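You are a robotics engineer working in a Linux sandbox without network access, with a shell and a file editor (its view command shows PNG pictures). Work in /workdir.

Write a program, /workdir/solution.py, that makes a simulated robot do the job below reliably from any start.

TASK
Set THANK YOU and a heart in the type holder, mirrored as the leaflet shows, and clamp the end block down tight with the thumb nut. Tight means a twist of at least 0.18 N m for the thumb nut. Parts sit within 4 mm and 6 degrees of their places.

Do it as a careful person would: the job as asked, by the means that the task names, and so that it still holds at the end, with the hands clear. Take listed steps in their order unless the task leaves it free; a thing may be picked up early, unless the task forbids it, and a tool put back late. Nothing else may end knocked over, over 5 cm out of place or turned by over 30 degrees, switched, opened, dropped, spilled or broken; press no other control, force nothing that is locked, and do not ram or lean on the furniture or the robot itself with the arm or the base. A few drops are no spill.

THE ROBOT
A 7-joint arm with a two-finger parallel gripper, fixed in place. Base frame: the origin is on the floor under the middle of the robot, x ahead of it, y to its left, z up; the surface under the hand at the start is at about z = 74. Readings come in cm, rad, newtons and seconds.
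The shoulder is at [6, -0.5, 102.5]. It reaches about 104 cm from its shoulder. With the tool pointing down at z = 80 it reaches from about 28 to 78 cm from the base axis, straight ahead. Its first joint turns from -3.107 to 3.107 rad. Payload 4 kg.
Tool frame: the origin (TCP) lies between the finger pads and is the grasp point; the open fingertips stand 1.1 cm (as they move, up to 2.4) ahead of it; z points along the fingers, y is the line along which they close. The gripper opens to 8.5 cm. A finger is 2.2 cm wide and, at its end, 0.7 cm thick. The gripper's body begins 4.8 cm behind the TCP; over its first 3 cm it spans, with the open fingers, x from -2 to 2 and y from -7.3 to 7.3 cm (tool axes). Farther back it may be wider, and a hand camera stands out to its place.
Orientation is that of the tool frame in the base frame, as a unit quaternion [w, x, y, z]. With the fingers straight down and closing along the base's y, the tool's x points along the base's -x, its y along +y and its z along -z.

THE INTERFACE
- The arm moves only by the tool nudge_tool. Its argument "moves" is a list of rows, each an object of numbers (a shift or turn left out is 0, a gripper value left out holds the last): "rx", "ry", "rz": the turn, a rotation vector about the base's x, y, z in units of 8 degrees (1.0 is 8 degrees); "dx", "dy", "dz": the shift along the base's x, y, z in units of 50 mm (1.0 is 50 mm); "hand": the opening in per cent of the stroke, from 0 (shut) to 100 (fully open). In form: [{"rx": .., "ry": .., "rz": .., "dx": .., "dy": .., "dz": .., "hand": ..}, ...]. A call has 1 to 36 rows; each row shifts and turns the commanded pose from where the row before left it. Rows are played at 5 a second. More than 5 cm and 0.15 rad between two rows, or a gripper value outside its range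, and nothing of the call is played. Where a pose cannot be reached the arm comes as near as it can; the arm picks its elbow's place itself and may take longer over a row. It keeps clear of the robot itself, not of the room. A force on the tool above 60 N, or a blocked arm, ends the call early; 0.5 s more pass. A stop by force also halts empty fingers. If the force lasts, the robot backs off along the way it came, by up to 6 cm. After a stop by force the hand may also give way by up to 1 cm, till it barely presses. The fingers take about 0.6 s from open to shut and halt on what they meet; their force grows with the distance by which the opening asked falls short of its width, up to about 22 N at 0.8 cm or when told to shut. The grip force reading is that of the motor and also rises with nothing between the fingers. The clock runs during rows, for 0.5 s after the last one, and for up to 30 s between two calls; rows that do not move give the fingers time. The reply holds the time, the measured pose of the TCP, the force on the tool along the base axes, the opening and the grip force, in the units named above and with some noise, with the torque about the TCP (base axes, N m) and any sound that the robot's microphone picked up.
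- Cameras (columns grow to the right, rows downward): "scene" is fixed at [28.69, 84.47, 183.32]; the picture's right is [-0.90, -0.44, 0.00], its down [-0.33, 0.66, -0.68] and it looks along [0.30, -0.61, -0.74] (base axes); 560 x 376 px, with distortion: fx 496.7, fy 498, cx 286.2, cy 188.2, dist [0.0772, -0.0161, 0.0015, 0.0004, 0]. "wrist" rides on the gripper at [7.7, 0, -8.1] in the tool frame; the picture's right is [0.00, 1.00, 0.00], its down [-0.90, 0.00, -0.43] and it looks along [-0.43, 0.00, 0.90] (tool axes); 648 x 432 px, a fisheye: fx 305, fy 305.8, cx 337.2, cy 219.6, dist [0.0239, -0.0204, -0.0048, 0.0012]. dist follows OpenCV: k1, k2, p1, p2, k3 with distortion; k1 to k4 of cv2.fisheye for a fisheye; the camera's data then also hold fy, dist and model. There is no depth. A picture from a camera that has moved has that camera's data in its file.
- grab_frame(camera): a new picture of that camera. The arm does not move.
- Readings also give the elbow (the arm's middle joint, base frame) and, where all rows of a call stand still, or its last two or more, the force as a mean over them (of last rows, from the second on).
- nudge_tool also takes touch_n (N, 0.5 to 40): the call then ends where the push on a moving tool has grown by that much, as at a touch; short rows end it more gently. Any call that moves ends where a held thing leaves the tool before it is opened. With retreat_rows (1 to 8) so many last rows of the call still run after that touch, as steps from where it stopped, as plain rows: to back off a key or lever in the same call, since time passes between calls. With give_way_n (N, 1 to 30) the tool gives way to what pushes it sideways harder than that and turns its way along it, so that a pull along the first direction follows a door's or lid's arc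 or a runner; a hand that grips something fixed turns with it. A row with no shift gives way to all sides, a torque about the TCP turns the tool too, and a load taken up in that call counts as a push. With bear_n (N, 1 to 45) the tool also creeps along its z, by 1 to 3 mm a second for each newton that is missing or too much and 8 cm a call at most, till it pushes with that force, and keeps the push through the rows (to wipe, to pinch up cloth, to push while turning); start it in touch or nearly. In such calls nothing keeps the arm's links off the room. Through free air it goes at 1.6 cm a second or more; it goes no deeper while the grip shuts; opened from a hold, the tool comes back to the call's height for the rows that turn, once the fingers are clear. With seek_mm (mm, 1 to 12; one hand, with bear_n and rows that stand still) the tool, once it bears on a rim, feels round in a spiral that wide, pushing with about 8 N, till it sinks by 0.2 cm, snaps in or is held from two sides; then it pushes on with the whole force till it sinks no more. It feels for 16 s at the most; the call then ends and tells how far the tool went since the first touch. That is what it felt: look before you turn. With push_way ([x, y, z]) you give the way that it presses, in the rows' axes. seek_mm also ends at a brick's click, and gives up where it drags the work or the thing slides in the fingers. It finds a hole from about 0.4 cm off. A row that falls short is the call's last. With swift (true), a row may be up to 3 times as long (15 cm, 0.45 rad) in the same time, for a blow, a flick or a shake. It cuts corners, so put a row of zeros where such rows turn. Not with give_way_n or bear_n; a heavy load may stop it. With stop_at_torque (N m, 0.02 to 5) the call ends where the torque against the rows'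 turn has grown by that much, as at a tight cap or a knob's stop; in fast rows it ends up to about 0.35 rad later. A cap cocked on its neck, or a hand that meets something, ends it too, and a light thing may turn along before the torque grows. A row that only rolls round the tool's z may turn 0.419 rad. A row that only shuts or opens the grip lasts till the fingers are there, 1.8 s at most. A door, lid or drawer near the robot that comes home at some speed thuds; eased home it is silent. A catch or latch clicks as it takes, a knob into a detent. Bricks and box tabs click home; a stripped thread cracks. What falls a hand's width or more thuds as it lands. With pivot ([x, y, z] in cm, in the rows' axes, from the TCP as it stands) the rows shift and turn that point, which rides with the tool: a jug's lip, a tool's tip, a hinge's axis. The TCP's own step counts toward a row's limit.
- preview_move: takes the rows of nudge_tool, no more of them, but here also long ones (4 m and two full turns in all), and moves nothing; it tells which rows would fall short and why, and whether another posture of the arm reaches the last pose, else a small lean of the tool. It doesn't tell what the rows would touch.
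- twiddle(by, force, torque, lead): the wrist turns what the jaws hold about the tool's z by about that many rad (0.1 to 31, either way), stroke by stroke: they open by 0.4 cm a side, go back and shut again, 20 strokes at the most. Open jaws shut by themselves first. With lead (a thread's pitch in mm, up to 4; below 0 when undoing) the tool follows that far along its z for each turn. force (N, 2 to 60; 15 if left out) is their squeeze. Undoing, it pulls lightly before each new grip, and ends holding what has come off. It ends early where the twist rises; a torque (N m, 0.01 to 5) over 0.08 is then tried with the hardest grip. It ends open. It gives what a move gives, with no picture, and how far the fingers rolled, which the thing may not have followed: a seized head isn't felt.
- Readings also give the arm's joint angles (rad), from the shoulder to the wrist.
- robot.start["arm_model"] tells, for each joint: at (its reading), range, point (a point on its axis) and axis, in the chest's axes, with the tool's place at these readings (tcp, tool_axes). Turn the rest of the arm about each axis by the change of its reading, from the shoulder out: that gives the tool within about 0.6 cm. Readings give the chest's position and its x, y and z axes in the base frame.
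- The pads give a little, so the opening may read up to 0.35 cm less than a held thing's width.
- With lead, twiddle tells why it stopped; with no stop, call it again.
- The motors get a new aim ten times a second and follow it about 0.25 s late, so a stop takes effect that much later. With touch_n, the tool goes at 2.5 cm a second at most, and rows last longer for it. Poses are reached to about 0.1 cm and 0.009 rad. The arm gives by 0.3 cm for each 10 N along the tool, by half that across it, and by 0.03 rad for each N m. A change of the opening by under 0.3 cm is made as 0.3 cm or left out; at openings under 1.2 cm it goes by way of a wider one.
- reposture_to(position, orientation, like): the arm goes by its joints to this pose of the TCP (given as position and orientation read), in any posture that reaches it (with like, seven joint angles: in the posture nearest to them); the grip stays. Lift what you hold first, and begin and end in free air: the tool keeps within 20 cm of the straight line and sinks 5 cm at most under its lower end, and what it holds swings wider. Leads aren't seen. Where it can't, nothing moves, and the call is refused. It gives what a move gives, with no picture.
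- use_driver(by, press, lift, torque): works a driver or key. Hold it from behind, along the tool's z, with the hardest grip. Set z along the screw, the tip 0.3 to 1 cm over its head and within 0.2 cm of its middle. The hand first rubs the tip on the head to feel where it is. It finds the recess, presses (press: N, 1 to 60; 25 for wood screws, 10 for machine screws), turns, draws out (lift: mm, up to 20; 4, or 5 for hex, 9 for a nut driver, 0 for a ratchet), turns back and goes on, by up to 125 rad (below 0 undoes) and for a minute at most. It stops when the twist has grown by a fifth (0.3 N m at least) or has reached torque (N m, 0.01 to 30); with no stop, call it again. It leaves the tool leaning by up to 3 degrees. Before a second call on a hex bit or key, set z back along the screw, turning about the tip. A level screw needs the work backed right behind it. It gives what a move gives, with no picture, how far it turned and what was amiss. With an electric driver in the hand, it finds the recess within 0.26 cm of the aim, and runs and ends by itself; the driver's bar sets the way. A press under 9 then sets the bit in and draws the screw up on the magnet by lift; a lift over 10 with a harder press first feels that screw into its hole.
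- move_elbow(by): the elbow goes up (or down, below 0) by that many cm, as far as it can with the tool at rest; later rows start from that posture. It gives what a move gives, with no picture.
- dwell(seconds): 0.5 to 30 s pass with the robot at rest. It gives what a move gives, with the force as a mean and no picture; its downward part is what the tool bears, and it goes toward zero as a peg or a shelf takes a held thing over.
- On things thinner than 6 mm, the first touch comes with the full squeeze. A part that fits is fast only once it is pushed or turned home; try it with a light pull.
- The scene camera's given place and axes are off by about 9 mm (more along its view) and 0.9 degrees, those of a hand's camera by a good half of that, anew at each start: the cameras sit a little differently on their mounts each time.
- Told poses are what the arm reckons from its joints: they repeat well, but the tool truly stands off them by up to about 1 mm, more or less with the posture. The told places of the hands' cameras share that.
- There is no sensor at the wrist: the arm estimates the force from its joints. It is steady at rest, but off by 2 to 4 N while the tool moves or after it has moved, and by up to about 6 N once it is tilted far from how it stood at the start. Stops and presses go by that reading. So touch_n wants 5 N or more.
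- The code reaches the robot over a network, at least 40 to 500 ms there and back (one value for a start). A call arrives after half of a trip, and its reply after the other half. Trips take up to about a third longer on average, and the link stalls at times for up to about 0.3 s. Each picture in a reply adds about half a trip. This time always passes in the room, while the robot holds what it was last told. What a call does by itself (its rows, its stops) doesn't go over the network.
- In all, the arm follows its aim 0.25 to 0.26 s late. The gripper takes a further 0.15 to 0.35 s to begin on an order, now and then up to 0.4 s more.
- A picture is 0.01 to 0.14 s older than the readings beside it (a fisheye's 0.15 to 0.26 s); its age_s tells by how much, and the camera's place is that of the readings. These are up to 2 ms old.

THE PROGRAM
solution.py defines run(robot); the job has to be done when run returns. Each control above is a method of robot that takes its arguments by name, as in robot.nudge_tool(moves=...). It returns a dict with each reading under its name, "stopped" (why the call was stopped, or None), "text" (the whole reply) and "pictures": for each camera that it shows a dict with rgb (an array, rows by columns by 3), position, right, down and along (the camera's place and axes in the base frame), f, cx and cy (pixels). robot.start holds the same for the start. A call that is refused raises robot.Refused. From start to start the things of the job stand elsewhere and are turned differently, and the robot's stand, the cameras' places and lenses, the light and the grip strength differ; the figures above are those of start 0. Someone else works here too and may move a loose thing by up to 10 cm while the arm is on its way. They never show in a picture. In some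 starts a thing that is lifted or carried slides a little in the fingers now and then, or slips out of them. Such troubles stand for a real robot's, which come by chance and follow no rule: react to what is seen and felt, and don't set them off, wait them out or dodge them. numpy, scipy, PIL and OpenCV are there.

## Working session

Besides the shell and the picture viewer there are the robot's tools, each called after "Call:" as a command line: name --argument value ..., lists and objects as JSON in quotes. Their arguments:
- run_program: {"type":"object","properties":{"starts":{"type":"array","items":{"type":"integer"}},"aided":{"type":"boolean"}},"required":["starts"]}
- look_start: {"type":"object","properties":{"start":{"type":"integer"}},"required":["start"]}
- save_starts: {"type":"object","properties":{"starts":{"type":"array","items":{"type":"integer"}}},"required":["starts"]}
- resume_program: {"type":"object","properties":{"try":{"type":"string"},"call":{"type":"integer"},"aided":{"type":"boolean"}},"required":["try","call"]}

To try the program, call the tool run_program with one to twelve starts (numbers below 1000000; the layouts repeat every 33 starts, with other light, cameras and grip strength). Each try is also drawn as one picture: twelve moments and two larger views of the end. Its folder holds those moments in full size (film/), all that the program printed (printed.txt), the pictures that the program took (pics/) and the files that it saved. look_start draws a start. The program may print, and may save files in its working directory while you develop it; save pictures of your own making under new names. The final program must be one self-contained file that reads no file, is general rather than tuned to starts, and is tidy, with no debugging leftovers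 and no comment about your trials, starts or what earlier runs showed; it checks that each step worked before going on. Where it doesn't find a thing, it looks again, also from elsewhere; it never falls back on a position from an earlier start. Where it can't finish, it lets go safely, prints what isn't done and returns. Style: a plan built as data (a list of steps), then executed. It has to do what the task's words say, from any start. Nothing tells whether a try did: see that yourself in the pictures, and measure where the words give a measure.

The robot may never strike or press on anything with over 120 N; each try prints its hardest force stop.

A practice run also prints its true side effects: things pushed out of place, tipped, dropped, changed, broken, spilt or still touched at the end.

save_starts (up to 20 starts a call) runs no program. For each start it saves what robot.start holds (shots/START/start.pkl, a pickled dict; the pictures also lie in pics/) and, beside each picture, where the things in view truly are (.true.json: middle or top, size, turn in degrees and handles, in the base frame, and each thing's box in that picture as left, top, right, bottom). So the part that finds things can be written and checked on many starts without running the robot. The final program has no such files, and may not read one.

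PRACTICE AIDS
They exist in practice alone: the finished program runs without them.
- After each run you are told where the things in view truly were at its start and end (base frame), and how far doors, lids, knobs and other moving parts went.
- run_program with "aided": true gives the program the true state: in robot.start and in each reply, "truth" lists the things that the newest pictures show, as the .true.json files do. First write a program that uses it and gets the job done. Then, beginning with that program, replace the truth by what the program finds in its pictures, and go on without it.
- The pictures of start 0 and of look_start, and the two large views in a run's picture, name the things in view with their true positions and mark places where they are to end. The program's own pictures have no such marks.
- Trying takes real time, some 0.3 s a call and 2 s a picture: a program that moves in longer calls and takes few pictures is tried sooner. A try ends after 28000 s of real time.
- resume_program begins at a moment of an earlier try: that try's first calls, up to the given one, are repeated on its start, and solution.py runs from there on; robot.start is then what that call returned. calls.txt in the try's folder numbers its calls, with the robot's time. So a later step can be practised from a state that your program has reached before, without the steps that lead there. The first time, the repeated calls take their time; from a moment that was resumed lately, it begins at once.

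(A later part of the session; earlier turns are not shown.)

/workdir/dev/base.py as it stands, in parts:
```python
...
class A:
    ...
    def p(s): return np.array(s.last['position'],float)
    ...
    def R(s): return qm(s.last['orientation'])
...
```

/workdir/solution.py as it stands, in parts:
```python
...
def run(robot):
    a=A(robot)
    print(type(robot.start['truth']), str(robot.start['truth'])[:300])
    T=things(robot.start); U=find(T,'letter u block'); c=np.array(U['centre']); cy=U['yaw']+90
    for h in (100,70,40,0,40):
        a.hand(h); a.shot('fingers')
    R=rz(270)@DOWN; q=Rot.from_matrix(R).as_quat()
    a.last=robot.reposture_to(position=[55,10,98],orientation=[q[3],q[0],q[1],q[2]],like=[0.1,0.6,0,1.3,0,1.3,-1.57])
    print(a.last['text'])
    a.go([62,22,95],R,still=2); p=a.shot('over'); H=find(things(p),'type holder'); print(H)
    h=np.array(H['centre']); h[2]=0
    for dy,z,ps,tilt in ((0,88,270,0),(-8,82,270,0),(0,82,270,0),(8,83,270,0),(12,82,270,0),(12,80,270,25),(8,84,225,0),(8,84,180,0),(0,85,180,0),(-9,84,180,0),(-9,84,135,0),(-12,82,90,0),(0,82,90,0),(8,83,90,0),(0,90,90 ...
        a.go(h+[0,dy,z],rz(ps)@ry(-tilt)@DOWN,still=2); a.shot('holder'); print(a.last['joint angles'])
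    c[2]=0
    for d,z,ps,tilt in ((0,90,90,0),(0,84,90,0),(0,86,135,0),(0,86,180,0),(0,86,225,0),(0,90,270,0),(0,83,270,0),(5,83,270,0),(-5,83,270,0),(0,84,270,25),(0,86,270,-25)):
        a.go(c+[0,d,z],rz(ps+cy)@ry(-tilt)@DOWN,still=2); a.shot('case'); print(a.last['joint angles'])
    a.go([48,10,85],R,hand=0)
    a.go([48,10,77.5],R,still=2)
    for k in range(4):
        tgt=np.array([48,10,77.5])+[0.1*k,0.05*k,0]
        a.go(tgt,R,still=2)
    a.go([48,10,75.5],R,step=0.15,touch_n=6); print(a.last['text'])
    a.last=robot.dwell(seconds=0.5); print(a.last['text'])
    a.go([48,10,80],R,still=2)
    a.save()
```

View /tmp/a.png

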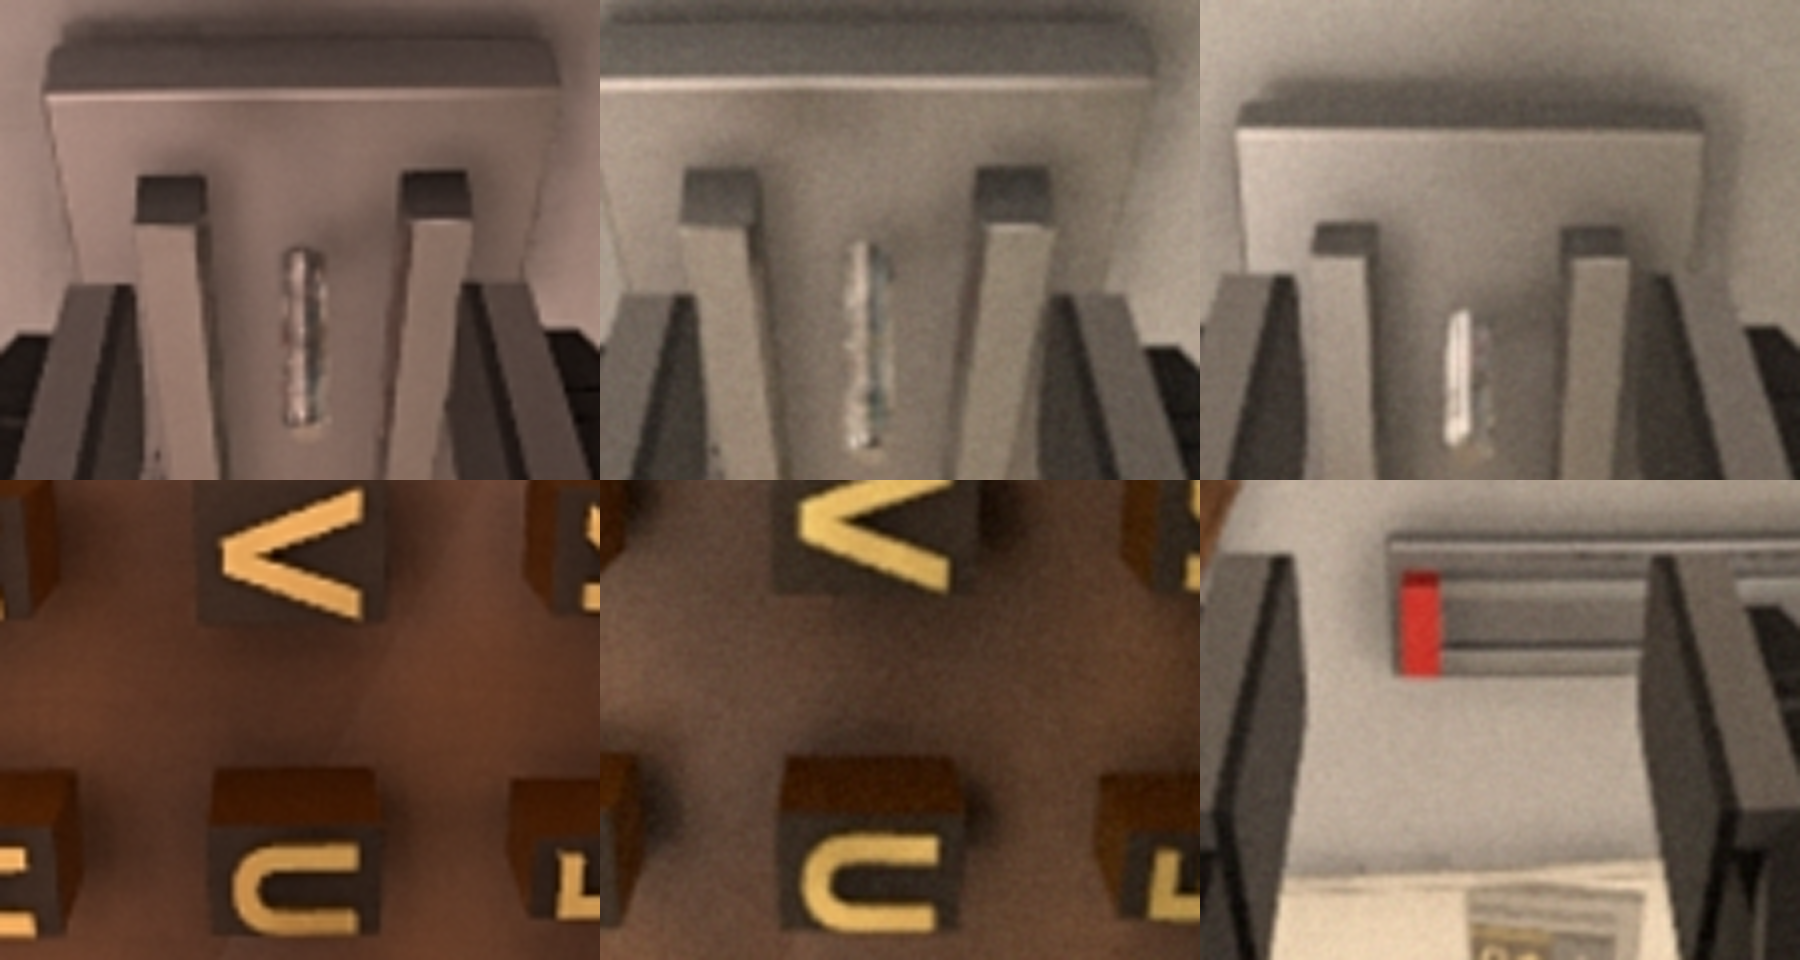

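```bash
cd /workdir; cat > dev/vis.py <<'E'
import numpy as np, cv2, pickle
from scipy.spatial.transform import Rotation as Rot
from scipy.optimize import least_squares
from scipy import ndimage
def rz(a): return Rot.from_euler('z',a,degrees=True).as_matrix()
def qm(q): return Rot.from_quat([q[1],q[2],q[3],q[0]]).as_matrix()
class View:
    def __init__(s,p,fix=np.zeros(6)):
        s.p=p; s.rgb=p['rgb']; s.f=np.array([p['f'],p.get('fy',p['f'])]); s.c=np.array([p['cx'],p['cy']]); s.k=np.array(p['dist']); s.fish=p['model']=='fisheye'
        u,_,v=np.linalg.svd(np.array([p['right'],p['down'],p['along']]).T); s.R0=u@v; s.C0=np.array(p['position'],float); s.set(fix)
    def set(s,fix):
        s.R=s.R0@Rot.from_rotvec(fix[3:6]).as_matrix(); s.C=s.C0+s.R0@fix[:3]; return s
    def proj(s,P):
        q=(np.asarray(P,float)-s.C)@s.R; r=np.hypot(q[...,0],q[...,1])+1e-12; t=np.arctan2(r,q[...,2]); t2=t*t
        d=t*(1+t2*(s.k[0]+t2*(s.k[1]+t2*(s.k[2]+t2*s.k[3]))))
        return q[...,:2]*(d/r)[...,None]*s.f+s.c
    def ray(s,uv):
        m=(np.asarray(uv,float)-s.c)/s.f; d=np.hypot(m[...,0],m[...,1])+1e-12; t=d.copy()
        for _ in range(8):
            t2=t*t; t=d/(1+t2*(s.k[0]+t2*(s.k[1]+t2*(s.k[2]+t2*s.k[3]))))
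        return np.concatenate([m*(np.sin(t)/d)[...,None],np.cos(t)[...,None]],-1)@s.R.T
    def hit(s,uv,z):
        r=s.ray(uv); return s.C+r*((z-s.C[2])/r[...,2])[...,None]
    def sample(s,img,P):
        uv=s.proj(P).astype(np.float32); return cv2.remap(img,uv[...,0],uv[...,1],cv2.INTER_LINEAR,borderValue=0)
    def top(s,img,c,yaw,hx,hy,res):
        g=np.stack(np.meshgrid(np.arange(-hx,hx+1e-6,res),np.arange(hy,-hy-1e-6,-res)),-1)
        P=np.concatenate([g,np.zeros(g.shape[:2]+(1,))],-1)@rz(yaw).T+c
        return s.sample(img,P),P
E
cat > dev/cal1.py <<'E'
import sys,json; sys.path.insert(0,'dev')
from vis import *
def calib(run,st,verbose=True):
    L=pickle.load(open(f'runs/{run}_start{st}/shots.pkl','rb'))
    T={t['name']:t for t in json.load(open(f'shots/{st}/pics/000_wrist.true.json'))['things']}
    names=[n for n in T if n.startswith('letter') or n.startswith('heart')]
    V=[View(p) for p in L if p['tag']=='case']; fix=np.zeros(6); X=np.array([T[n]['centre'] for n in names],float); X[:,2]=76.8
    for it in range(3):
        obs=[]
        for i,v in enumerate(V):
            v.set(fix); g=v.rgb[...,1].astype(np.float32)
            for j,n in enumerate(names):
                uv=v.proj(X[j])
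                if not(25<uv[0]<620 and 30<uv[1]<235) or v.ray(uv)[2]>-0.7: continue
                im,P=v.top(g,X[j],T[n]['yaw'],1.5,1.5,0.02); hi=np.percentile(im,97); lo=np.percentile(im,30)
                lab,k=ndimage.label(im>(hi+lo)/2); 
                if k==0: continue
                m=lab==1+np.argmax(ndimage.sum(lab>0,lab,range(1,k+1)))
                if m[0].any() or m[-1].any() or m[:,0].any() or m[:,-1].any(): continue
                obs.append((i,j,v.proj(P[m].mean(0))))
        def res(x):
            for v in V: v.set(x[:6])
            P=np.c_[x[7:].reshape(-1,2),np.full(len(X),x[6])]
            return np.concatenate([V[i].proj(P[j])-uv for i,j,uv in obs])
        r=least_squares(res,np.r_[fix,X[0,2],X[:,:2].ravel()],loss='soft_l1',f_scale=0.5); fix=r.x[:6]; X=np.c_[r.x[7:].reshape(-1,2),np.full(len(X),r.x[6])]
    e=r.fun.reshape(-1,2)
    if verbose:
        print('fix',fix[:3].round(3),np.degrees(fix[3:]).round(2),'z',r.x[6].round(3),'rms',np.sqrt((e**2).mean()).round(2),len(obs))
        for i in range(len(V)): k=[n for n,o in enumerate(obs) if o[0]==i]; print(i,len(k),e[k].mean(0).round(2),e[k].std(0).round(2))
        d=X[:,:2]-np.array([T[n]['centre'][:2] for n in names]); d=d@rz(T[names[0]]['yaw'])[:2,:2]
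        print({n[:8]:d[j].round(2).tolist() for j,n in enumerate(names)})
    return fix,X,L
if __name__=='__main__':
    out={}
    for st in (0,6): out[st]=calib('005',st)[0]
    pickle.dump(out,open('dev/fix.pkl','wb'))
E
python3 dev/cal1.py
```

```text
fix [-0.065  0.041 -0.261] [-0.38  0.03  0.52] z 76.764 rms 0.21 78
0 6 [ 0.22 -0.08] [0.12 0.18]
1 6 [0.17 0.01] [0.06 0.15]
2 6 [-0.02 -0.12] [0.16 0.12]
3 9 [-0.24  0.01] [0.1  0.17]
4 9 [-0.1  -0.29] [0.08 0.14]
5 9 [-0.01  0.24] [0.15 0.14]
6 9 [-0.01 -0.02] [0.16 0.15]
7 6 [-0.25  0.19] [0.07 0.07]
8 6 [-0.12  0.13] [0.14 0.05]
9 6 [ 0.21 -0.02] [0.14 0.11]
10 6 [ 0.38 -0.05] [0.13 0.06]
{'letter t': [0.02, 0.33], 'letter h': [-0.0, 0.13], 'letter a': [0.04, -0.04], 'letter n': [0.08, 0.09], 'letter k': [0.15, 0.09], 'letter y': [0.02, 0.21], 'letter o': [0.01, 0.03], 'letter u': [0.06, 0.03], 'heart ty': [0.05, 0.24], 'letter v': [-0.01, 0.07], 'letter l': [0.26, -0.06], 'letter e': [0.12, 0.04]}
fix [-0.091  0.176  0.778] [ 0.05  1.17 -0.15] z 76.788 rms 0.24 75
0 5 [0.14 0.03] [0.13 0.08]
1 5 [-0.07  0.01] [0.12 0.16]
2 5 [-0.07 -0.23] [0.09 0.09]
3 8 [0.02 0.19] [0.13 0.15]
4 9 [-0.1  -0.06] [0.1 0.1]
5 9 [0.1  0.09] [0.06 0.11]
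6 9 [-0.5  -0.23] [0.07 0.18]
7 6 [0.46 0.18] [0.25 0.14]
8 7 [0.23 0.16] [0.17 0.18]
9 6 [ 0.06 -0.06] [0.12 0.07]
10 6 [-0.08 -0.08] [0.08 0.1 ]
{'letter t': [0.09, 0.22], 'letter h': [0.11, -0.01], 'letter a': [0.05, -0.13], 'letter n': [0.1, 0.03], 'letter k': [0.27, -0.04], 'letter y': [0.03, 0.18], 'letter o': [0.05, 0.02], 'letter u': [0.01, -0.03], 'heart ty': [0.02, 0.21], 'letter v': [0.08, 0.04], 'letter e': [0.15, -0.03]}
```

```bash
cd /workdir; cat > /tmp/t.py <<'E'
import sys; sys.path.insert(0,'dev')
from vis import *
F=pickle.load(open('dev/fix.pkl','rb'))
L=pickle.load(open('runs/005_start0/shots.pkl','rb'))
def tri(obs):
    A=np.zeros((3,3));b=np.zeros(3)
    for v,uv in obs:
        d=v.ray(uv); M=np.eye(3)-np.outer(d,d); A+=M; b+=M@v.C
    return np.linalg.solve(A,b)
V=[View(p,F[0]) for p in L]
out=[]
for i,z in ((8,75.4),(13,75.4),(15,75.4),(18,75.4)):
    im,P=V[i].top(V[i].rgb,np.array([68,17.2,z]),-90,14,4,0.016)
    im=np.clip(im.astype(float)*1.3,0,255).astype(np.uint8)[...,::-1].copy()
    for k in range(-14,15):
        x=int((k+14)/0.016); cv2.line(im,(x,0),(x,12),(255,0,0),1); cv2.putText(im,str(k),(x-5,25),0,0.4,(255,0,0),1)
    for k in range(-4,5):
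        y=int((4-k)/0.016); cv2.line(im,(0,y),(20,y),(255,0,0),1); cv2.line(im,(870,y),(880,y),(255,0,0),1)
    out.append(im)
cv2.imwrite('/tmp/a.png',np.vstack(out[:3]))
E
python3 /tmp/t.py
```

```text
(no output)
```

View /tmp/a.png

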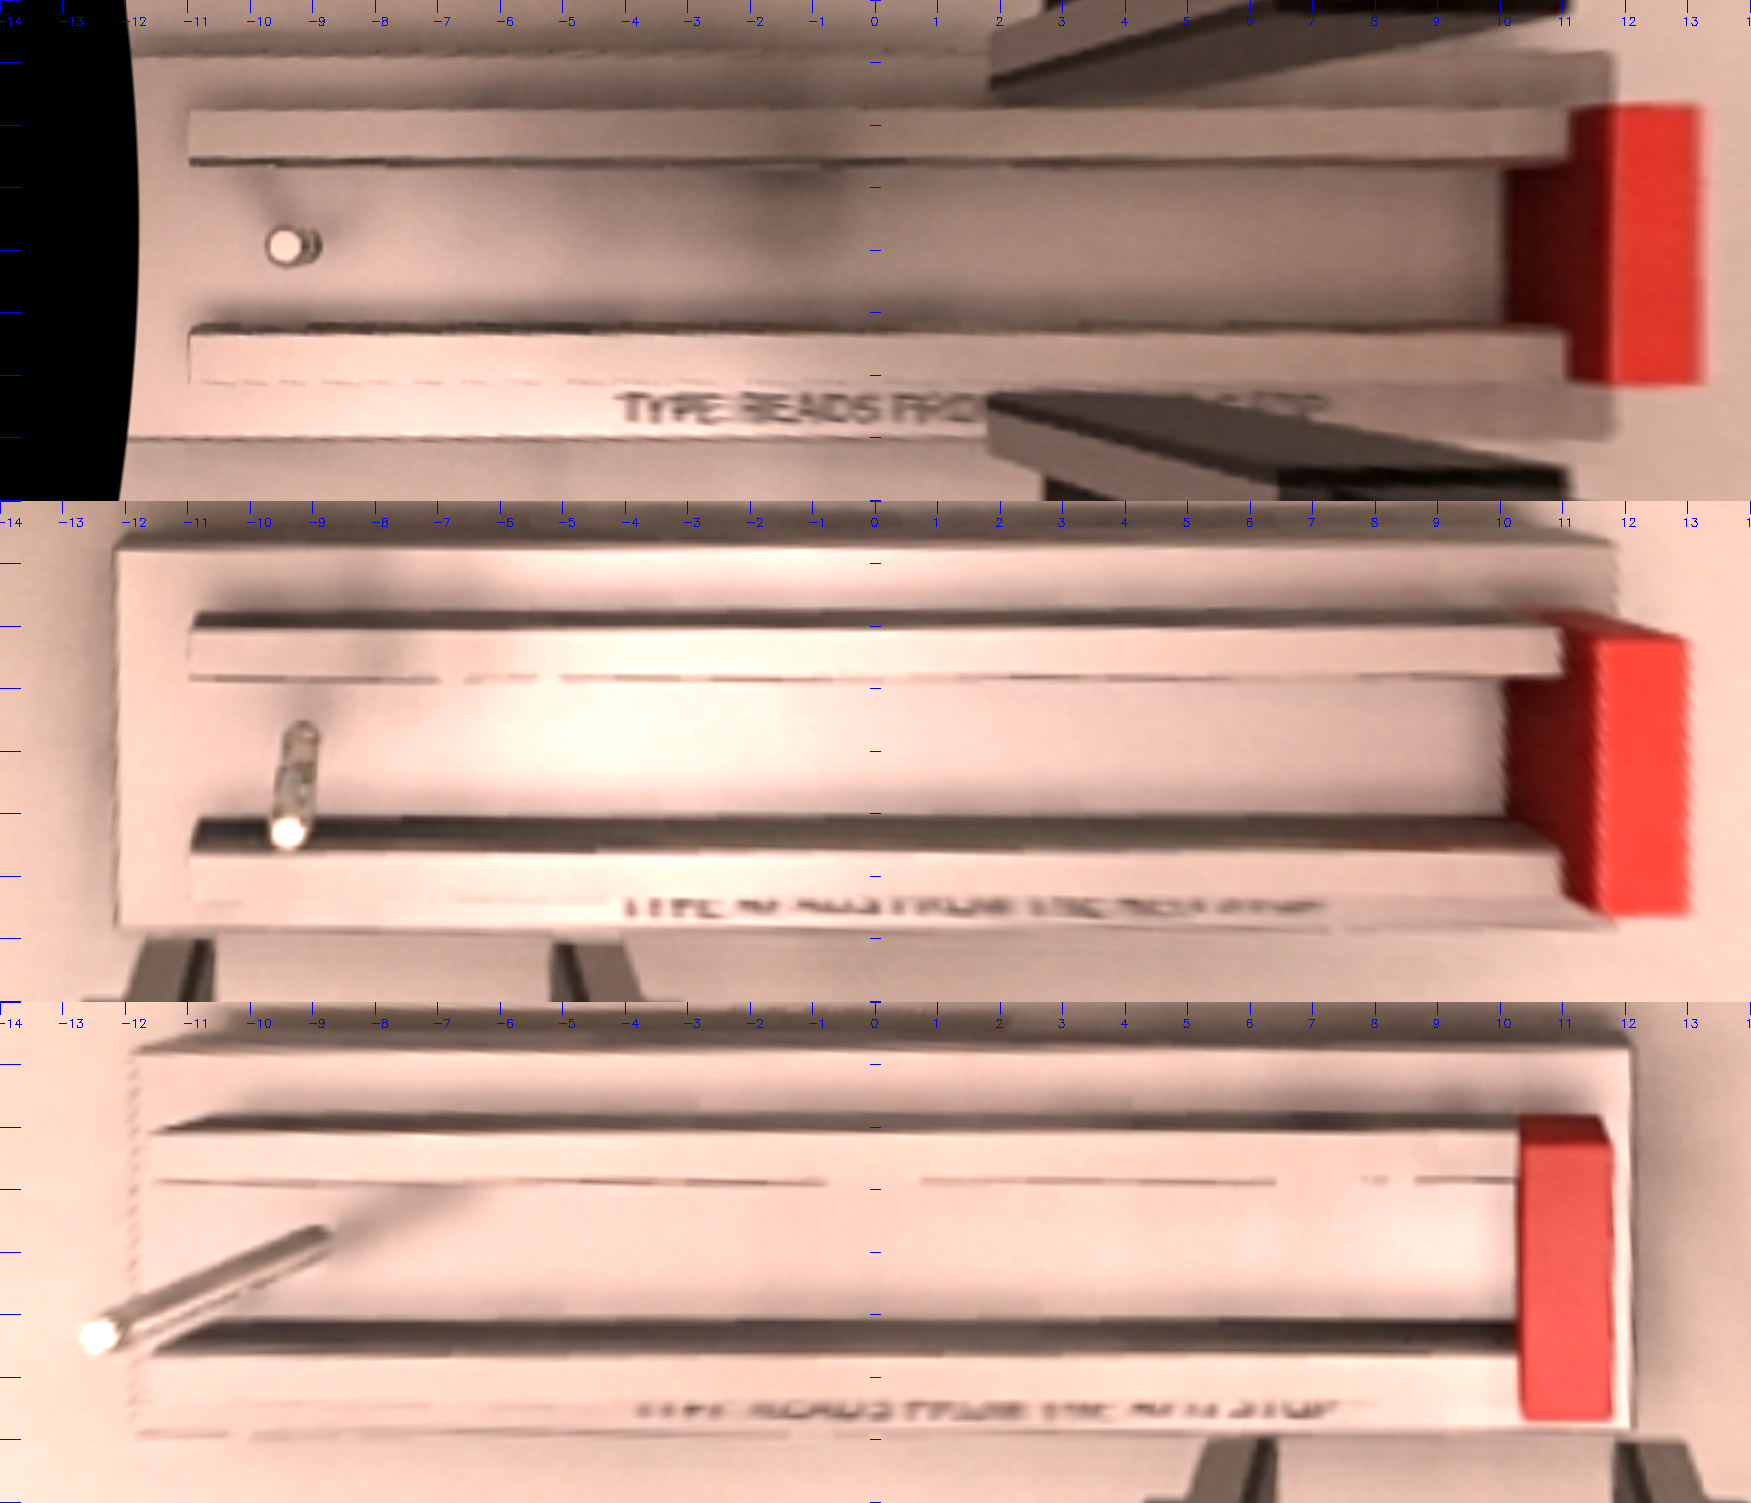

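```bash
cd /workdir; cat > /tmp/t.py <<'E'
import sys; sys.path.insert(0,'dev')
from vis import *
F=pickle.load(open('dev/fix.pkl','rb'))
def find_edges(v,img,P,T,r,sign=0):
    uv=v.proj(P); t=v.proj(P+0.01*T)-uv; t/=np.linalg.norm(t,axis=1,keepdims=True); n=np.c_[-t[:,1],t[:,0]]
    s=np.arange(-r-1,r+1.01,0.5); a=np.array([-1.5,-0.5,0.5,1.5])
    g=(uv[:,None,None]+n[:,None,None]*s[None,:,None,None]+t[:,None,None]*a[None,None,:,None]).astype(np.float32)
    prof=ndimage.map_coordinates(img,[g[...,1],g[...,0]],order=1).mean(2)
    d=np.abs(prof[:,2:]-prof[:,:-2]); k=np.clip(d.argmax(1),1,d.shape[1]-2); i=np.arange(len(k))
    off=s[1:-1][k]+0.5*np.clip(0.5*(d[i,k-1]-d[i,k+1])/np.minimum(d[i,k-1]-2*d[i,k]+d[i,k+1],-1e-6),-1,1)
    return uv+n*off[:,None],n,d[i,k]
names='x y yaw h ho zt zf u0 u1 zs ur up hs'.split()
def model(q,C):
    x,y,yaw,h,ho,zt,zf,u0,u1,zs,ur,up,hs=q; E=[]
    for s in (1,-1):
        if s*C[1]<h-0.8: E+=[('g',(ur+.3,s*h,zt),(u0-2,s*h,zt),20)]
        if s*C[1]<-1: E+=[('g',(ur+.3,s*h,zf),(u0-2,s*h,zf),20)]
        if s*C[1]>ho+1: E+=[('g',(ur+.3,s*ho,zt),(u0-2,s*ho,zt),20)]
        if C[0]<ur-2: E+=[('g',(ur,s*1.5,zt),(ur,s*1.95,zt),4),('g',(ur,s*1.5,zf),(ur,s*1.95,zf),4)]
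        if s*C[1]<hs: E+=[('r',(u0+.2,s*hs,zs),(u1-.2,s*hs,zs),5)]
    if C[0]<u1: E+=[('r',(u1,-1.8,zs),(u1,1.8,zs),10)]
    if C[0]>u0: E+=[('r',(u0,-1.8,zs),(u0,1.8,zs),10)]
    if C[0]<u0-2: E+=[('R',(u0,-1.8,zs),(u0,1.8,zs),10)]
    if C[0]<u0-2 and abs(C[1])<1: E+=[('r',(u0,-1,zf),(u0,1,zf),6)]
    if C[0]>u1+2: E+=[('R',(u1,-1.8,zs),(u1,1.8,zs),10)]
    if C[0]<up-2: E+=[('g',(up,-2.8,zf),(up,2.8,zf),10)]
    P=[];T=[];K=[]
    for k,a,b,n in E:
        P+=list(np.linspace(a,b,n)); T+=[np.subtract(b,a)/np.linalg.norm(np.subtract(b,a))]*n; K+=[k]*n
    R=rz(yaw); return np.array(P)@R.T+[x,y,0],np.array(T)@R.T,np.array(K)
for st,c in ((0,(68,17.2)),(6,(63,22.2))):
    L=pickle.load(open(f'runs/005_start{st}/shots.pkl','rb'))
    V=[View(p,F[st]) for p in L if p['tag']=='holder']
    q=np.array([c[0]+.05,c[1],-90,1.32,2.11,76,74.8,10.45,11.7,76.6,-11.1,-12.25,2.1])
    for it in range(5):
        obs=[]
        for v in V:
            C=(v.C-[q[0],q[1],0])@rz(q[2]); P,T,K=model(q,C); f=v.rgb.astype(np.float32)
            ch={'g':f.mean(2),'R':f[...,0],'r':f[...,1]}
            uv=v.proj(P); ok=(uv[:,1]>5)&(uv[:,1]<250)&(np.linalg.norm(uv-v.c,axis=1)<290)|((np.abs(uv[:,0]-337)<30)&(uv[:,1]<400)&(uv[:,1]>5))
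            for k in ch:
                m=np.flatnonzero(ok&(K==k))
                if len(m): e,n,g=find_edges(v,ch[k],P[m],T[m],3 if it<2 else 1.5); w=g>6; obs.append((v,C,m[w],e[w],n[w]))
        def res(x):
            return np.concatenate([((v.proj(model(x,C)[0][m])-e)*n).sum(1) for v,C,m,e,n in obs]+[[100*(x[1]-c[1])]])
        r=least_squares(res,q,loss='soft_l1',f_scale=0.3); q=r.x
    print(dict(zip(names,q.round(3).tolist())),np.median(np.abs(r.fun)))
    obs=[]
    for i,v in enumerate(V):
        P0=np.array([q[0],q[1]+9.2,78.0]); im,P=v.top(v.rgb.mean(2).astype(np.float32),P0,-90,0.7,0.7,0.005)
        obs.append(np.clip(im*1.2,0,255).astype(np.uint8)); obs[-1][140,::4]=0; obs[-1][::4,140]=0
    cv2.imwrite(f'/tmp/s{st}.png',np.hstack([obs[i] for i in (0,2,3,6,7,8,9)]))
cv2.imwrite('/tmp/a.png',np.vstack([cv2.imread('/tmp/s0.png'),cv2.imread('/tmp/s6.png')]))
E
python3 /tmp/t.py
```

```text
Traceback (most recent call last):
  File "/tmp/t.py", line 46, in <module>
    r=least_squares(res,q,loss='soft_l1',f_scale=0.3); q=r.x
  File "/tmp/t.py", line 45, in res
    return np.concatenate([((v.proj(model(x,C)[0][m])-e)*n).sum(1) for v,C,m,e,n in obs]+[[100*(x[1]-c[1])]])
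                                    ~~~~~~~~~~~~~^^^
IndexError: index 60 is out of bounds for axis 0 with size 60
```

View /tmp/a.png

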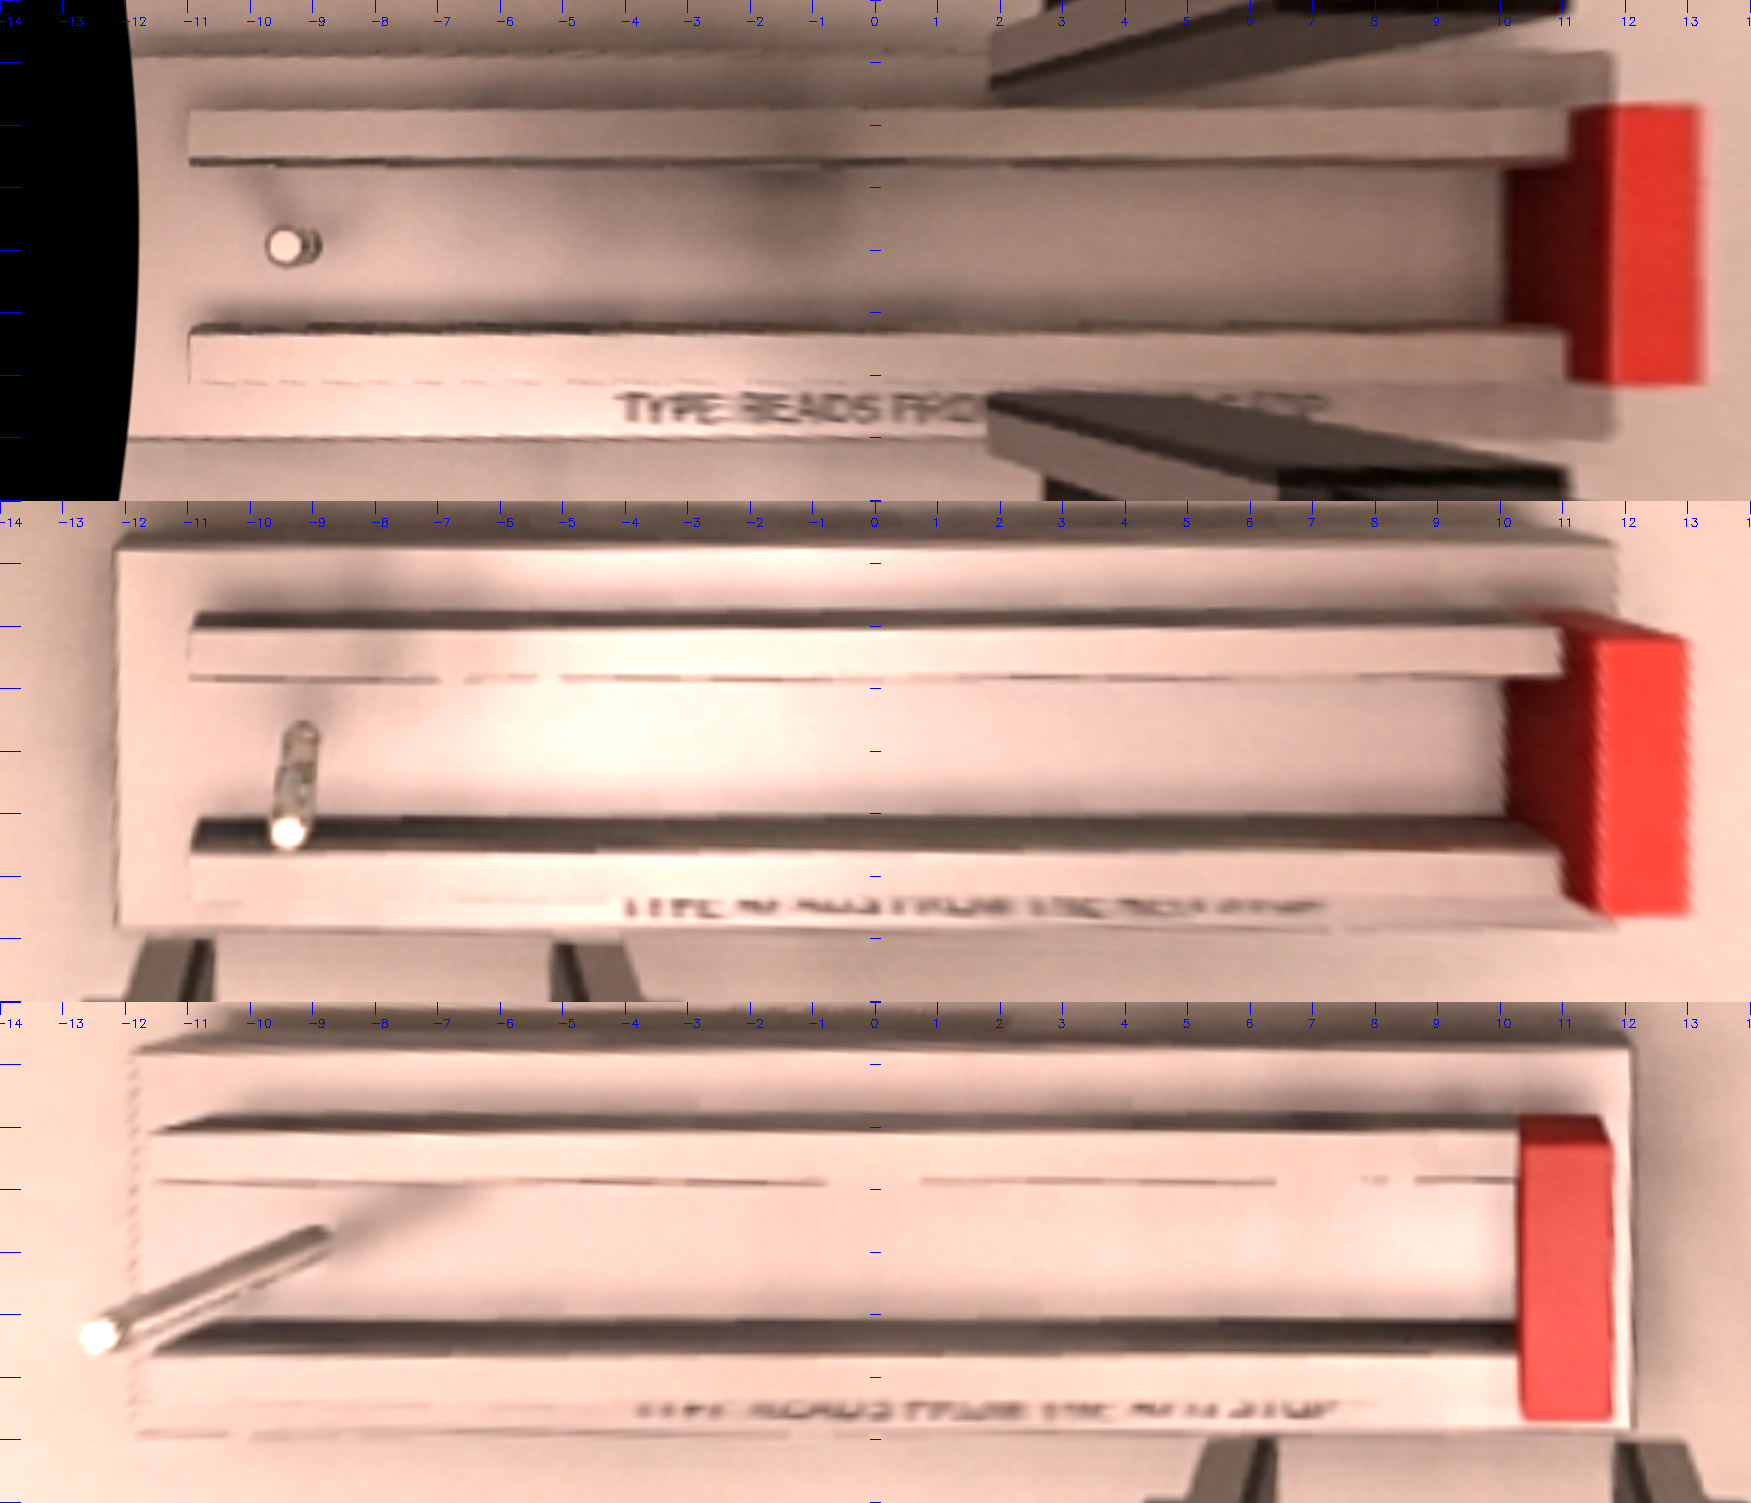

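```bash
cd /workdir; sed -i 's/s\*C\[1\]<h-0.8/s*C[1]<0.5/; s/s\*C\[1\]>ho+1/s*C[1]>3/; s/C\[0\]<ur-2/C[0]<-13/; s/s\*C\[1\]<hs/s*C[1]<2.1/; s/C\[0\]<u1/C[0]<11.7/; s/C\[0\]>u0:/C[0]>10.4:/; s/C\[0\]<u0-2/C[0]<8.4/; s/C\[0\]>u1+2/C[0]>13.7/; s/C\[0\]<up-2/C[0]<-14.2/' /tmp/t.py; python3 /tmp/t.py
```

```text
{'x': 68.064, 'y': 17.2, 'yaw': -89.948, 'h': 1.352, 'ho': 2.085, 'zt': 76.018, 'zf': 75.047, 'u0': 10.286, 'u1': 11.63, 'zs': 76.508, 'ur': -10.873, 'up': -12.222, 'hs': 2.079} 0.2866971183730192
{'x': 62.981, 'y': 22.2, 'yaw': -89.98, 'h': 1.349, 'ho': 2.084, 'zt': 76.023, 'zf': 75.069, 'u0': 10.345, 'u1': 11.688, 'zs': 76.51, 'ur': -10.769, 'up': -12.172, 'hs': 2.076} 0.2630020997721123
```

```bash
cd /workdir; cat > /tmp/t2.py <<'E'
import sys; sys.path.insert(0,'dev')
from vis import *
F=pickle.load(open('dev/fix.pkl','rb'))
rows=[]
for st,c in ((0,(68.06,17.2)),(6,(62.98,22.2))):
    L=pickle.load(open(f'runs/005_start{st}/shots.pkl','rb'))
    V=[View(p,F[st]) for p in L if p['tag']=='holder']
    o=[]
    for i in (0,2,3,6,7,8,9):
        v=V[i]; im,P=v.top(v.rgb.mean(2).astype(np.float32),np.array([c[0],c[1]+9.2,78.0]),-90,0.7,0.7,0.007)
        im=np.clip(im*1.2,0,255).astype(np.uint8); im[100,::4]=0; im[::4,100]=0; o.append(im)
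    rows.append(np.hstack(o))
    o=[]
    for i in (1,2,9,10,11,11,14):
        v=V[i]; im,P=v.top(v.rgb[...,0].astype(np.float32)-v.rgb[...,1],np.array([c[0],c[1]-11,76.5]),-90,2.5,2.5,0.025)
        im=np.clip(im*1.5,0,255).astype(np.uint8); im[::4,100-26]=255; im[::4,100+26]=255;  o.append(im)
    rows.append(np.hstack(o))
cv2.imwrite('/tmp/a.png',np.vstack(rows))
E
python3 /tmp/t2.py
```

```text
(no output)
```

View /tmp/a.png

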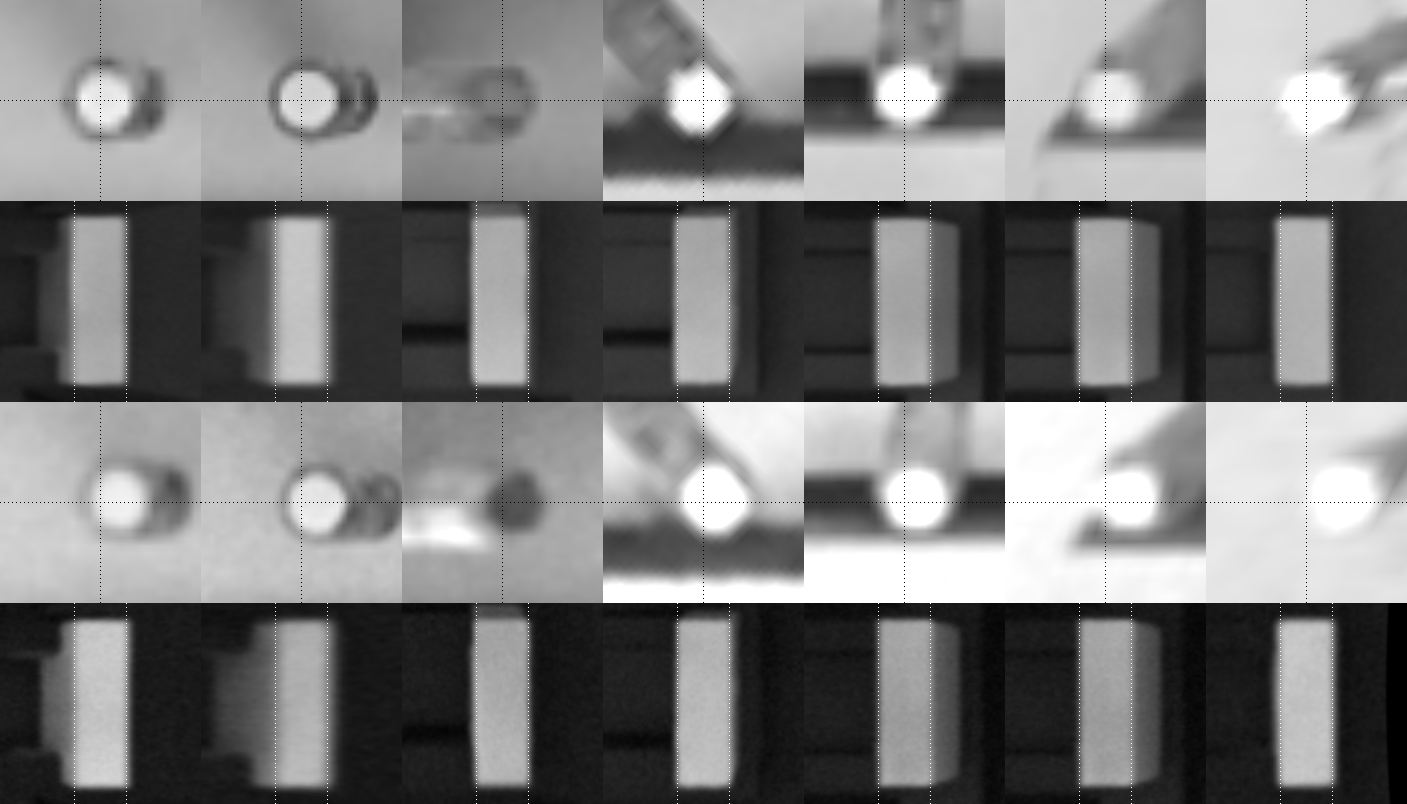

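```bash
cd /workdir; cat > /tmp/t.py <<'E'
import re,numpy as np
for f,p0 in (('runs/004_start7',[43.45,19.76,103.82]),('runs/005_start6',None)):
    cmd=None; prev=None; e1=[];e2=[]
    for l in open(f+'/printed.txt'):
        m=re.match(r'go \[(.*?)\] -> \[(.*?)\]',l)
        if not m or 'stopped' in l: continue
        t=np.array(m[1].split(),float); p=np.array(m[2].split(','),float)
        if prev is None: cmd=t
        else: cmd=cmd+t-prev
        prev=p; e1.append(p-t); e2.append(p-cmd)
    e1=np.array(e1);e2=np.array(e2)
    print(e1.std(0),e2.std(0)); print(np.c_[e1,e2].round(2)[:30])
E
python3 /tmp/t.py
```

```text
[0.07167636 0.0594736  0.04847277] [0.04715334 0.06081478 0.03677954]
[[ 0.02  0.   -0.02  0.02  0.   -0.02]
 [ 0.01  0.    0.11  0.03  0.    0.09]
 [-0.1   0.05 -0.01 -0.07  0.05  0.08]
 [ 0.15  0.08 -0.04  0.08  0.13  0.04]
 [-0.11 -0.07 -0.03 -0.03  0.06  0.01]
 [ 0.06  0.05  0.07  0.03  0.11  0.08]
 [-0.02 -0.16  0.03  0.01 -0.05  0.11]
 [-0.06  0.01 -0.05 -0.05 -0.04  0.06]
 [ 0.06  0.06  0.06  0.01  0.02  0.12]
 [-0.06 -0.02 -0.05 -0.05  0.    0.07]
 [ 0.08  0.03  0.01  0.03  0.03  0.08]
 [-0.05 -0.07  0.04 -0.02 -0.04  0.12]
 [-0.03 -0.05 -0.05 -0.05 -0.09  0.07]
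 [-0.02  0.04  0.01 -0.07 -0.05  0.08]
 [ 0.1   0.01 -0.05  0.03 -0.04  0.03]
 [ 0.05 -0.03  0.04  0.08 -0.07  0.07]]
[0.0360171  0.03377618 0.05103513] [0.04434061 0.03599909 0.06161958]
[[ 0.04 -0.03  0.01  0.04 -0.03  0.01]
 [-0.02  0.01 -0.06  0.02 -0.02 -0.05]
 [-0.01 -0.02  0.07  0.01 -0.04  0.02]
 [ 0.02 -0.01 -0.05  0.03 -0.05 -0.03]
 [-0.1  -0.01  0.06 -0.07 -0.06  0.03]
 [ 0.01  0.02 -0.04 -0.06 -0.04 -0.01]
 [ 0.01 -0.07  0.13 -0.05 -0.11  0.12]
 [ 0.    0.06  0.02 -0.05 -0.05  0.14]
 [-0.02 -0.02  0.01 -0.07 -0.07  0.15]
 [ 0.   -0.02  0.03 -0.07 -0.09  0.18]
 [ 0.03 -0.02 -0.02 -0.04 -0.11  0.16]
 [-0.06  0.01 -0.02 -0.1  -0.1   0.14]
 [ 0.01  0.03  0.03 -0.09 -0.07  0.17]
 [-0.02 -0.01 -0.03 -0.11 -0.08  0.14]
 [ 0.01  0.02 -0.03 -0.1  -0.06  0.11]
 [ 0.01  0.03  0.05 -0.09 -0.03  0.16]
 [-0.04 -0.06 -0.08 -0.13 -0.09  0.08]
 [ 0.04  0.02 -0.03 -0.09 -0.07  0.05]
 [ 0.06  0.    0.05 -0.03 -0.07  0.1 ]
 [-0.07 -0.04 -0.01 -0.1  -0.11  0.09]
 [-0.03  0.07 -0.01 -0.13 -0.04  0.08]
 [ 0.02  0.01 -0.05 -0.11 -0.03  0.03]
 [-0.01 -0.03  0.   -0.12 -0.06  0.03]
 [ 0.01  0.02  0.03 -0.11 -0.04  0.06]
 [ 0.04  0.   -0.04 -0.07 -0.04  0.02]
 [-0.04  0.03  0.1  -0.11 -0.01  0.12]
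 [ 0.05  0.   -0.07 -0.06 -0.01  0.05]
 [-0.01  0.01 -0.06 -0.07  0.   -0.01]
 [ 0.03  0.04  0.04 -0.04  0.04  0.03]
 [-0.02 -0.08  0.06 -0.06 -0.04  0.09]]
```

```bash
cd /workdir; cat > dev/base.py <<'E'
import numpy as np, cv2, pickle
from scipy.spatial.transform import Rotation as Rot
DOWN=np.diag([-1.,1.,-1.])
def rz(a): return Rot.from_euler('z',a,degrees=True).as_matrix()
def ry(a): return Rot.from_euler('y',a,degrees=True).as_matrix()
def rx(a): return Rot.from_euler('x',a,degrees=True).as_matrix()
def qm(q): return Rot.from_quat([q[1],q[2],q[3],q[0]]).as_matrix()
LOG=open('log.txt','w')
def log(*a): print(*a,file=LOG,flush=True)
class A:
    def __init__(s,robot):
        s.r=robot; s.last=robot.start; s.rebase(); s.shots=[]
    def rebase(s): s.ap=s.p; s.aR=s.R
    @property
    def p(s): return np.array(s.last['position'],float)
    @property
    def R(s): return qm(s.last['orientation'])
    def rows(s,p,R,step=4.0,hand=None,still=0):
        d=np.array(p,float)-s.ap; w=Rot.from_matrix(R@s.aR.T).as_rotvec()
        n=int(max(1,np.ceil(np.linalg.norm(d)/step),np.ceil(np.linalg.norm(w)/0.14)))
        row=dict(zip(('dx','dy','dz','rx','ry','rz'),map(float,np.r_[d/5/n,np.degrees(w)/8/n])))
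        if hand is not None: row['hand']=hand
        return [dict(row) for _ in range(n)]+[{'dx':0.0}]*still
    def go(s,p,R=None,step=4.0,hand=None,still=0,tag='',**k):
        R=s.aR if R is None else R
        s.last=s.r.nudge_tool(moves=s.rows(p,R,step,hand,still),**k); s.ap=np.array(p,float); s.aR=R
        log(tag,np.round(p,2),'err',(s.p-p).round(2),np.round(np.degrees(Rot.from_matrix(s.R@R.T).as_rotvec()),1),'F',s.last['wrist_force'],'w',s.last['width'],s.last['grip_force'],(s.last['stopped'] or '')[:70],'t',s.last['time'],[l for l in s.last['text'].split('\n') if 'sound' in l or 'heard' in l])
        if s.last['stopped']: s.rebase()
        return s.last
    def hand(s,h):
        s.last=s.r.nudge_tool(moves=[{'hand':h}]); log('hand',h,s.last['width'],s.last['grip_force'],s.last['wrist_force'],s.last['position'])
    def shot(s,tag):
        p=s.r.grab_frame(camera='wrist'); d=dict(p['pictures']['wrist']); d['tag']=tag
        d['reading']={k:v for k,v in s.last.items() if k not in('pictures','text','truth')}; d['truth']=p.get('truth')
        s.shots.append(d); return {t['name']:t for t in p.get('truth') or []}
    def save(s): pickle.dump(s.shots,open('shots.pkl','wb'))
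E
cat > /tmp/main.py <<'E'
def run(robot):
    a=A(robot)
    R=rz(270)@DOWN; q=Rot.from_matrix(R).as_quat()
    a.last=robot.reposture_to(position=[55,10,98],orientation=[q[3],q[0],q[1],q[2]],like=[0.1,0.6,0,1.3,0,1.3,1.57]); a.rebase()
    log(a.last['text'])
    a.go([62,18,95],R,still=2,hand=42); T=a.shot('over'); H=np.array(T['type holder']['centre']); H[2]=0
    a.go([58,-8,92],R,still=2); T.update(a.shot('over'))
    u=10.3
    for n in ['letter %s block'%c for c in 'thank']+['blank space block']+['letter %s block'%c for c in 'you']+['heart type block']:
        t=T[n]; w=t['size'][0]; Rb=rz(t['yaw']); off=w/2-1.25
        g=np.array(t['centre'])+Rb@[off,0,0]; g[2]=74.5+1.2+2.4
        a.go(g+[0,0,3],Rb@DOWN,hand=42,tag=n); a.shot('above '+n)
        a.go(g,step=1); a.hand(0); a.shot('gripped '+n)
        a.go(g+[0,0,3.5],step=1.5); a.shot('lifted '+n)
        u-=w/2+0.02
        p=H+[0,-(u+off),75+1.2+2.4]
        a.go(p+[0,0.3,3],R); a.go(p+[0,0.3,1.4],still=2); a.shot('hover '+n)
        a.go(p+[0,0.3,-0.3],step=0.2,touch_n=6,tag='down')
        a.go(p+[0,0,0.05],step=0.2,tag='slide'); a.hand(42); a.go(p+[0,0,3],step=1.5); T2=a.shot('placed '+n); log('PLACED',T2.get(n),H[1]-u)
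        u-=w/2
    a.go([55,22,92],R); T.update(a.shot('over'))
    t=T['end block']; yaw=(t['yaw']+180)%180-180
    g=np.array(t['centre']); g[2]=74+0.9+2.4
    a.go(g+[0,0,4],rz(yaw)@DOWN,hand=50); a.shot('above end'); a.go(g,step=1); a.hand(0); a.shot('gripped end'); a.go(g+[0,0,6],step=1.5); a.shot('lifted end')
    s=H+[0,9.15,78+0.9+2.4]
    a.go(s+[0,0,2],R); a.go(s+[0,0,0.4],still=2); a.shot('hover end')
    a.go(s+[0,0,-2.9],step=0.2,touch_n=6,tag='down'); log(a.last['text'])
    if a.p[2]>s[2]-0.5:
        a.last=robot.nudge_tool(moves=[{'dx':0}]*5,bear_n=8,seek_mm=3); log(a.last['text']); a.rebase()
    a.shot('seated end'); a.hand(45); a.go(a.ap+[0,0,5],step=1.5); T2=a.shot('placed end'); log('PLACED',T2.get('end block'))
    t=T['thumb nut']; g=np.array(t['centre']); g[2]=74+0.9+2.4
    a.go(g+[0,0,6],R,hand=50); a.shot('above nut'); a.go(g,step=1); a.hand(0); a.shot('gripped nut'); a.go(g+[0,0,6],step=1.5); a.shot('lifted nut')
    a.go(s+[0,0,2],R); a.go(s+[0,0,0.4],still=2); a.shot('hover nut')
    a.go(s+[0,0,-1.5],step=0.1,touch_n=6,tag='down'); log(a.last['text']); log(a.shot('touch nut').get('thumb nut'))
    a.save()
E
cat dev/base.py /tmp/main.py > solution.py
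```

```text
(no output)
```

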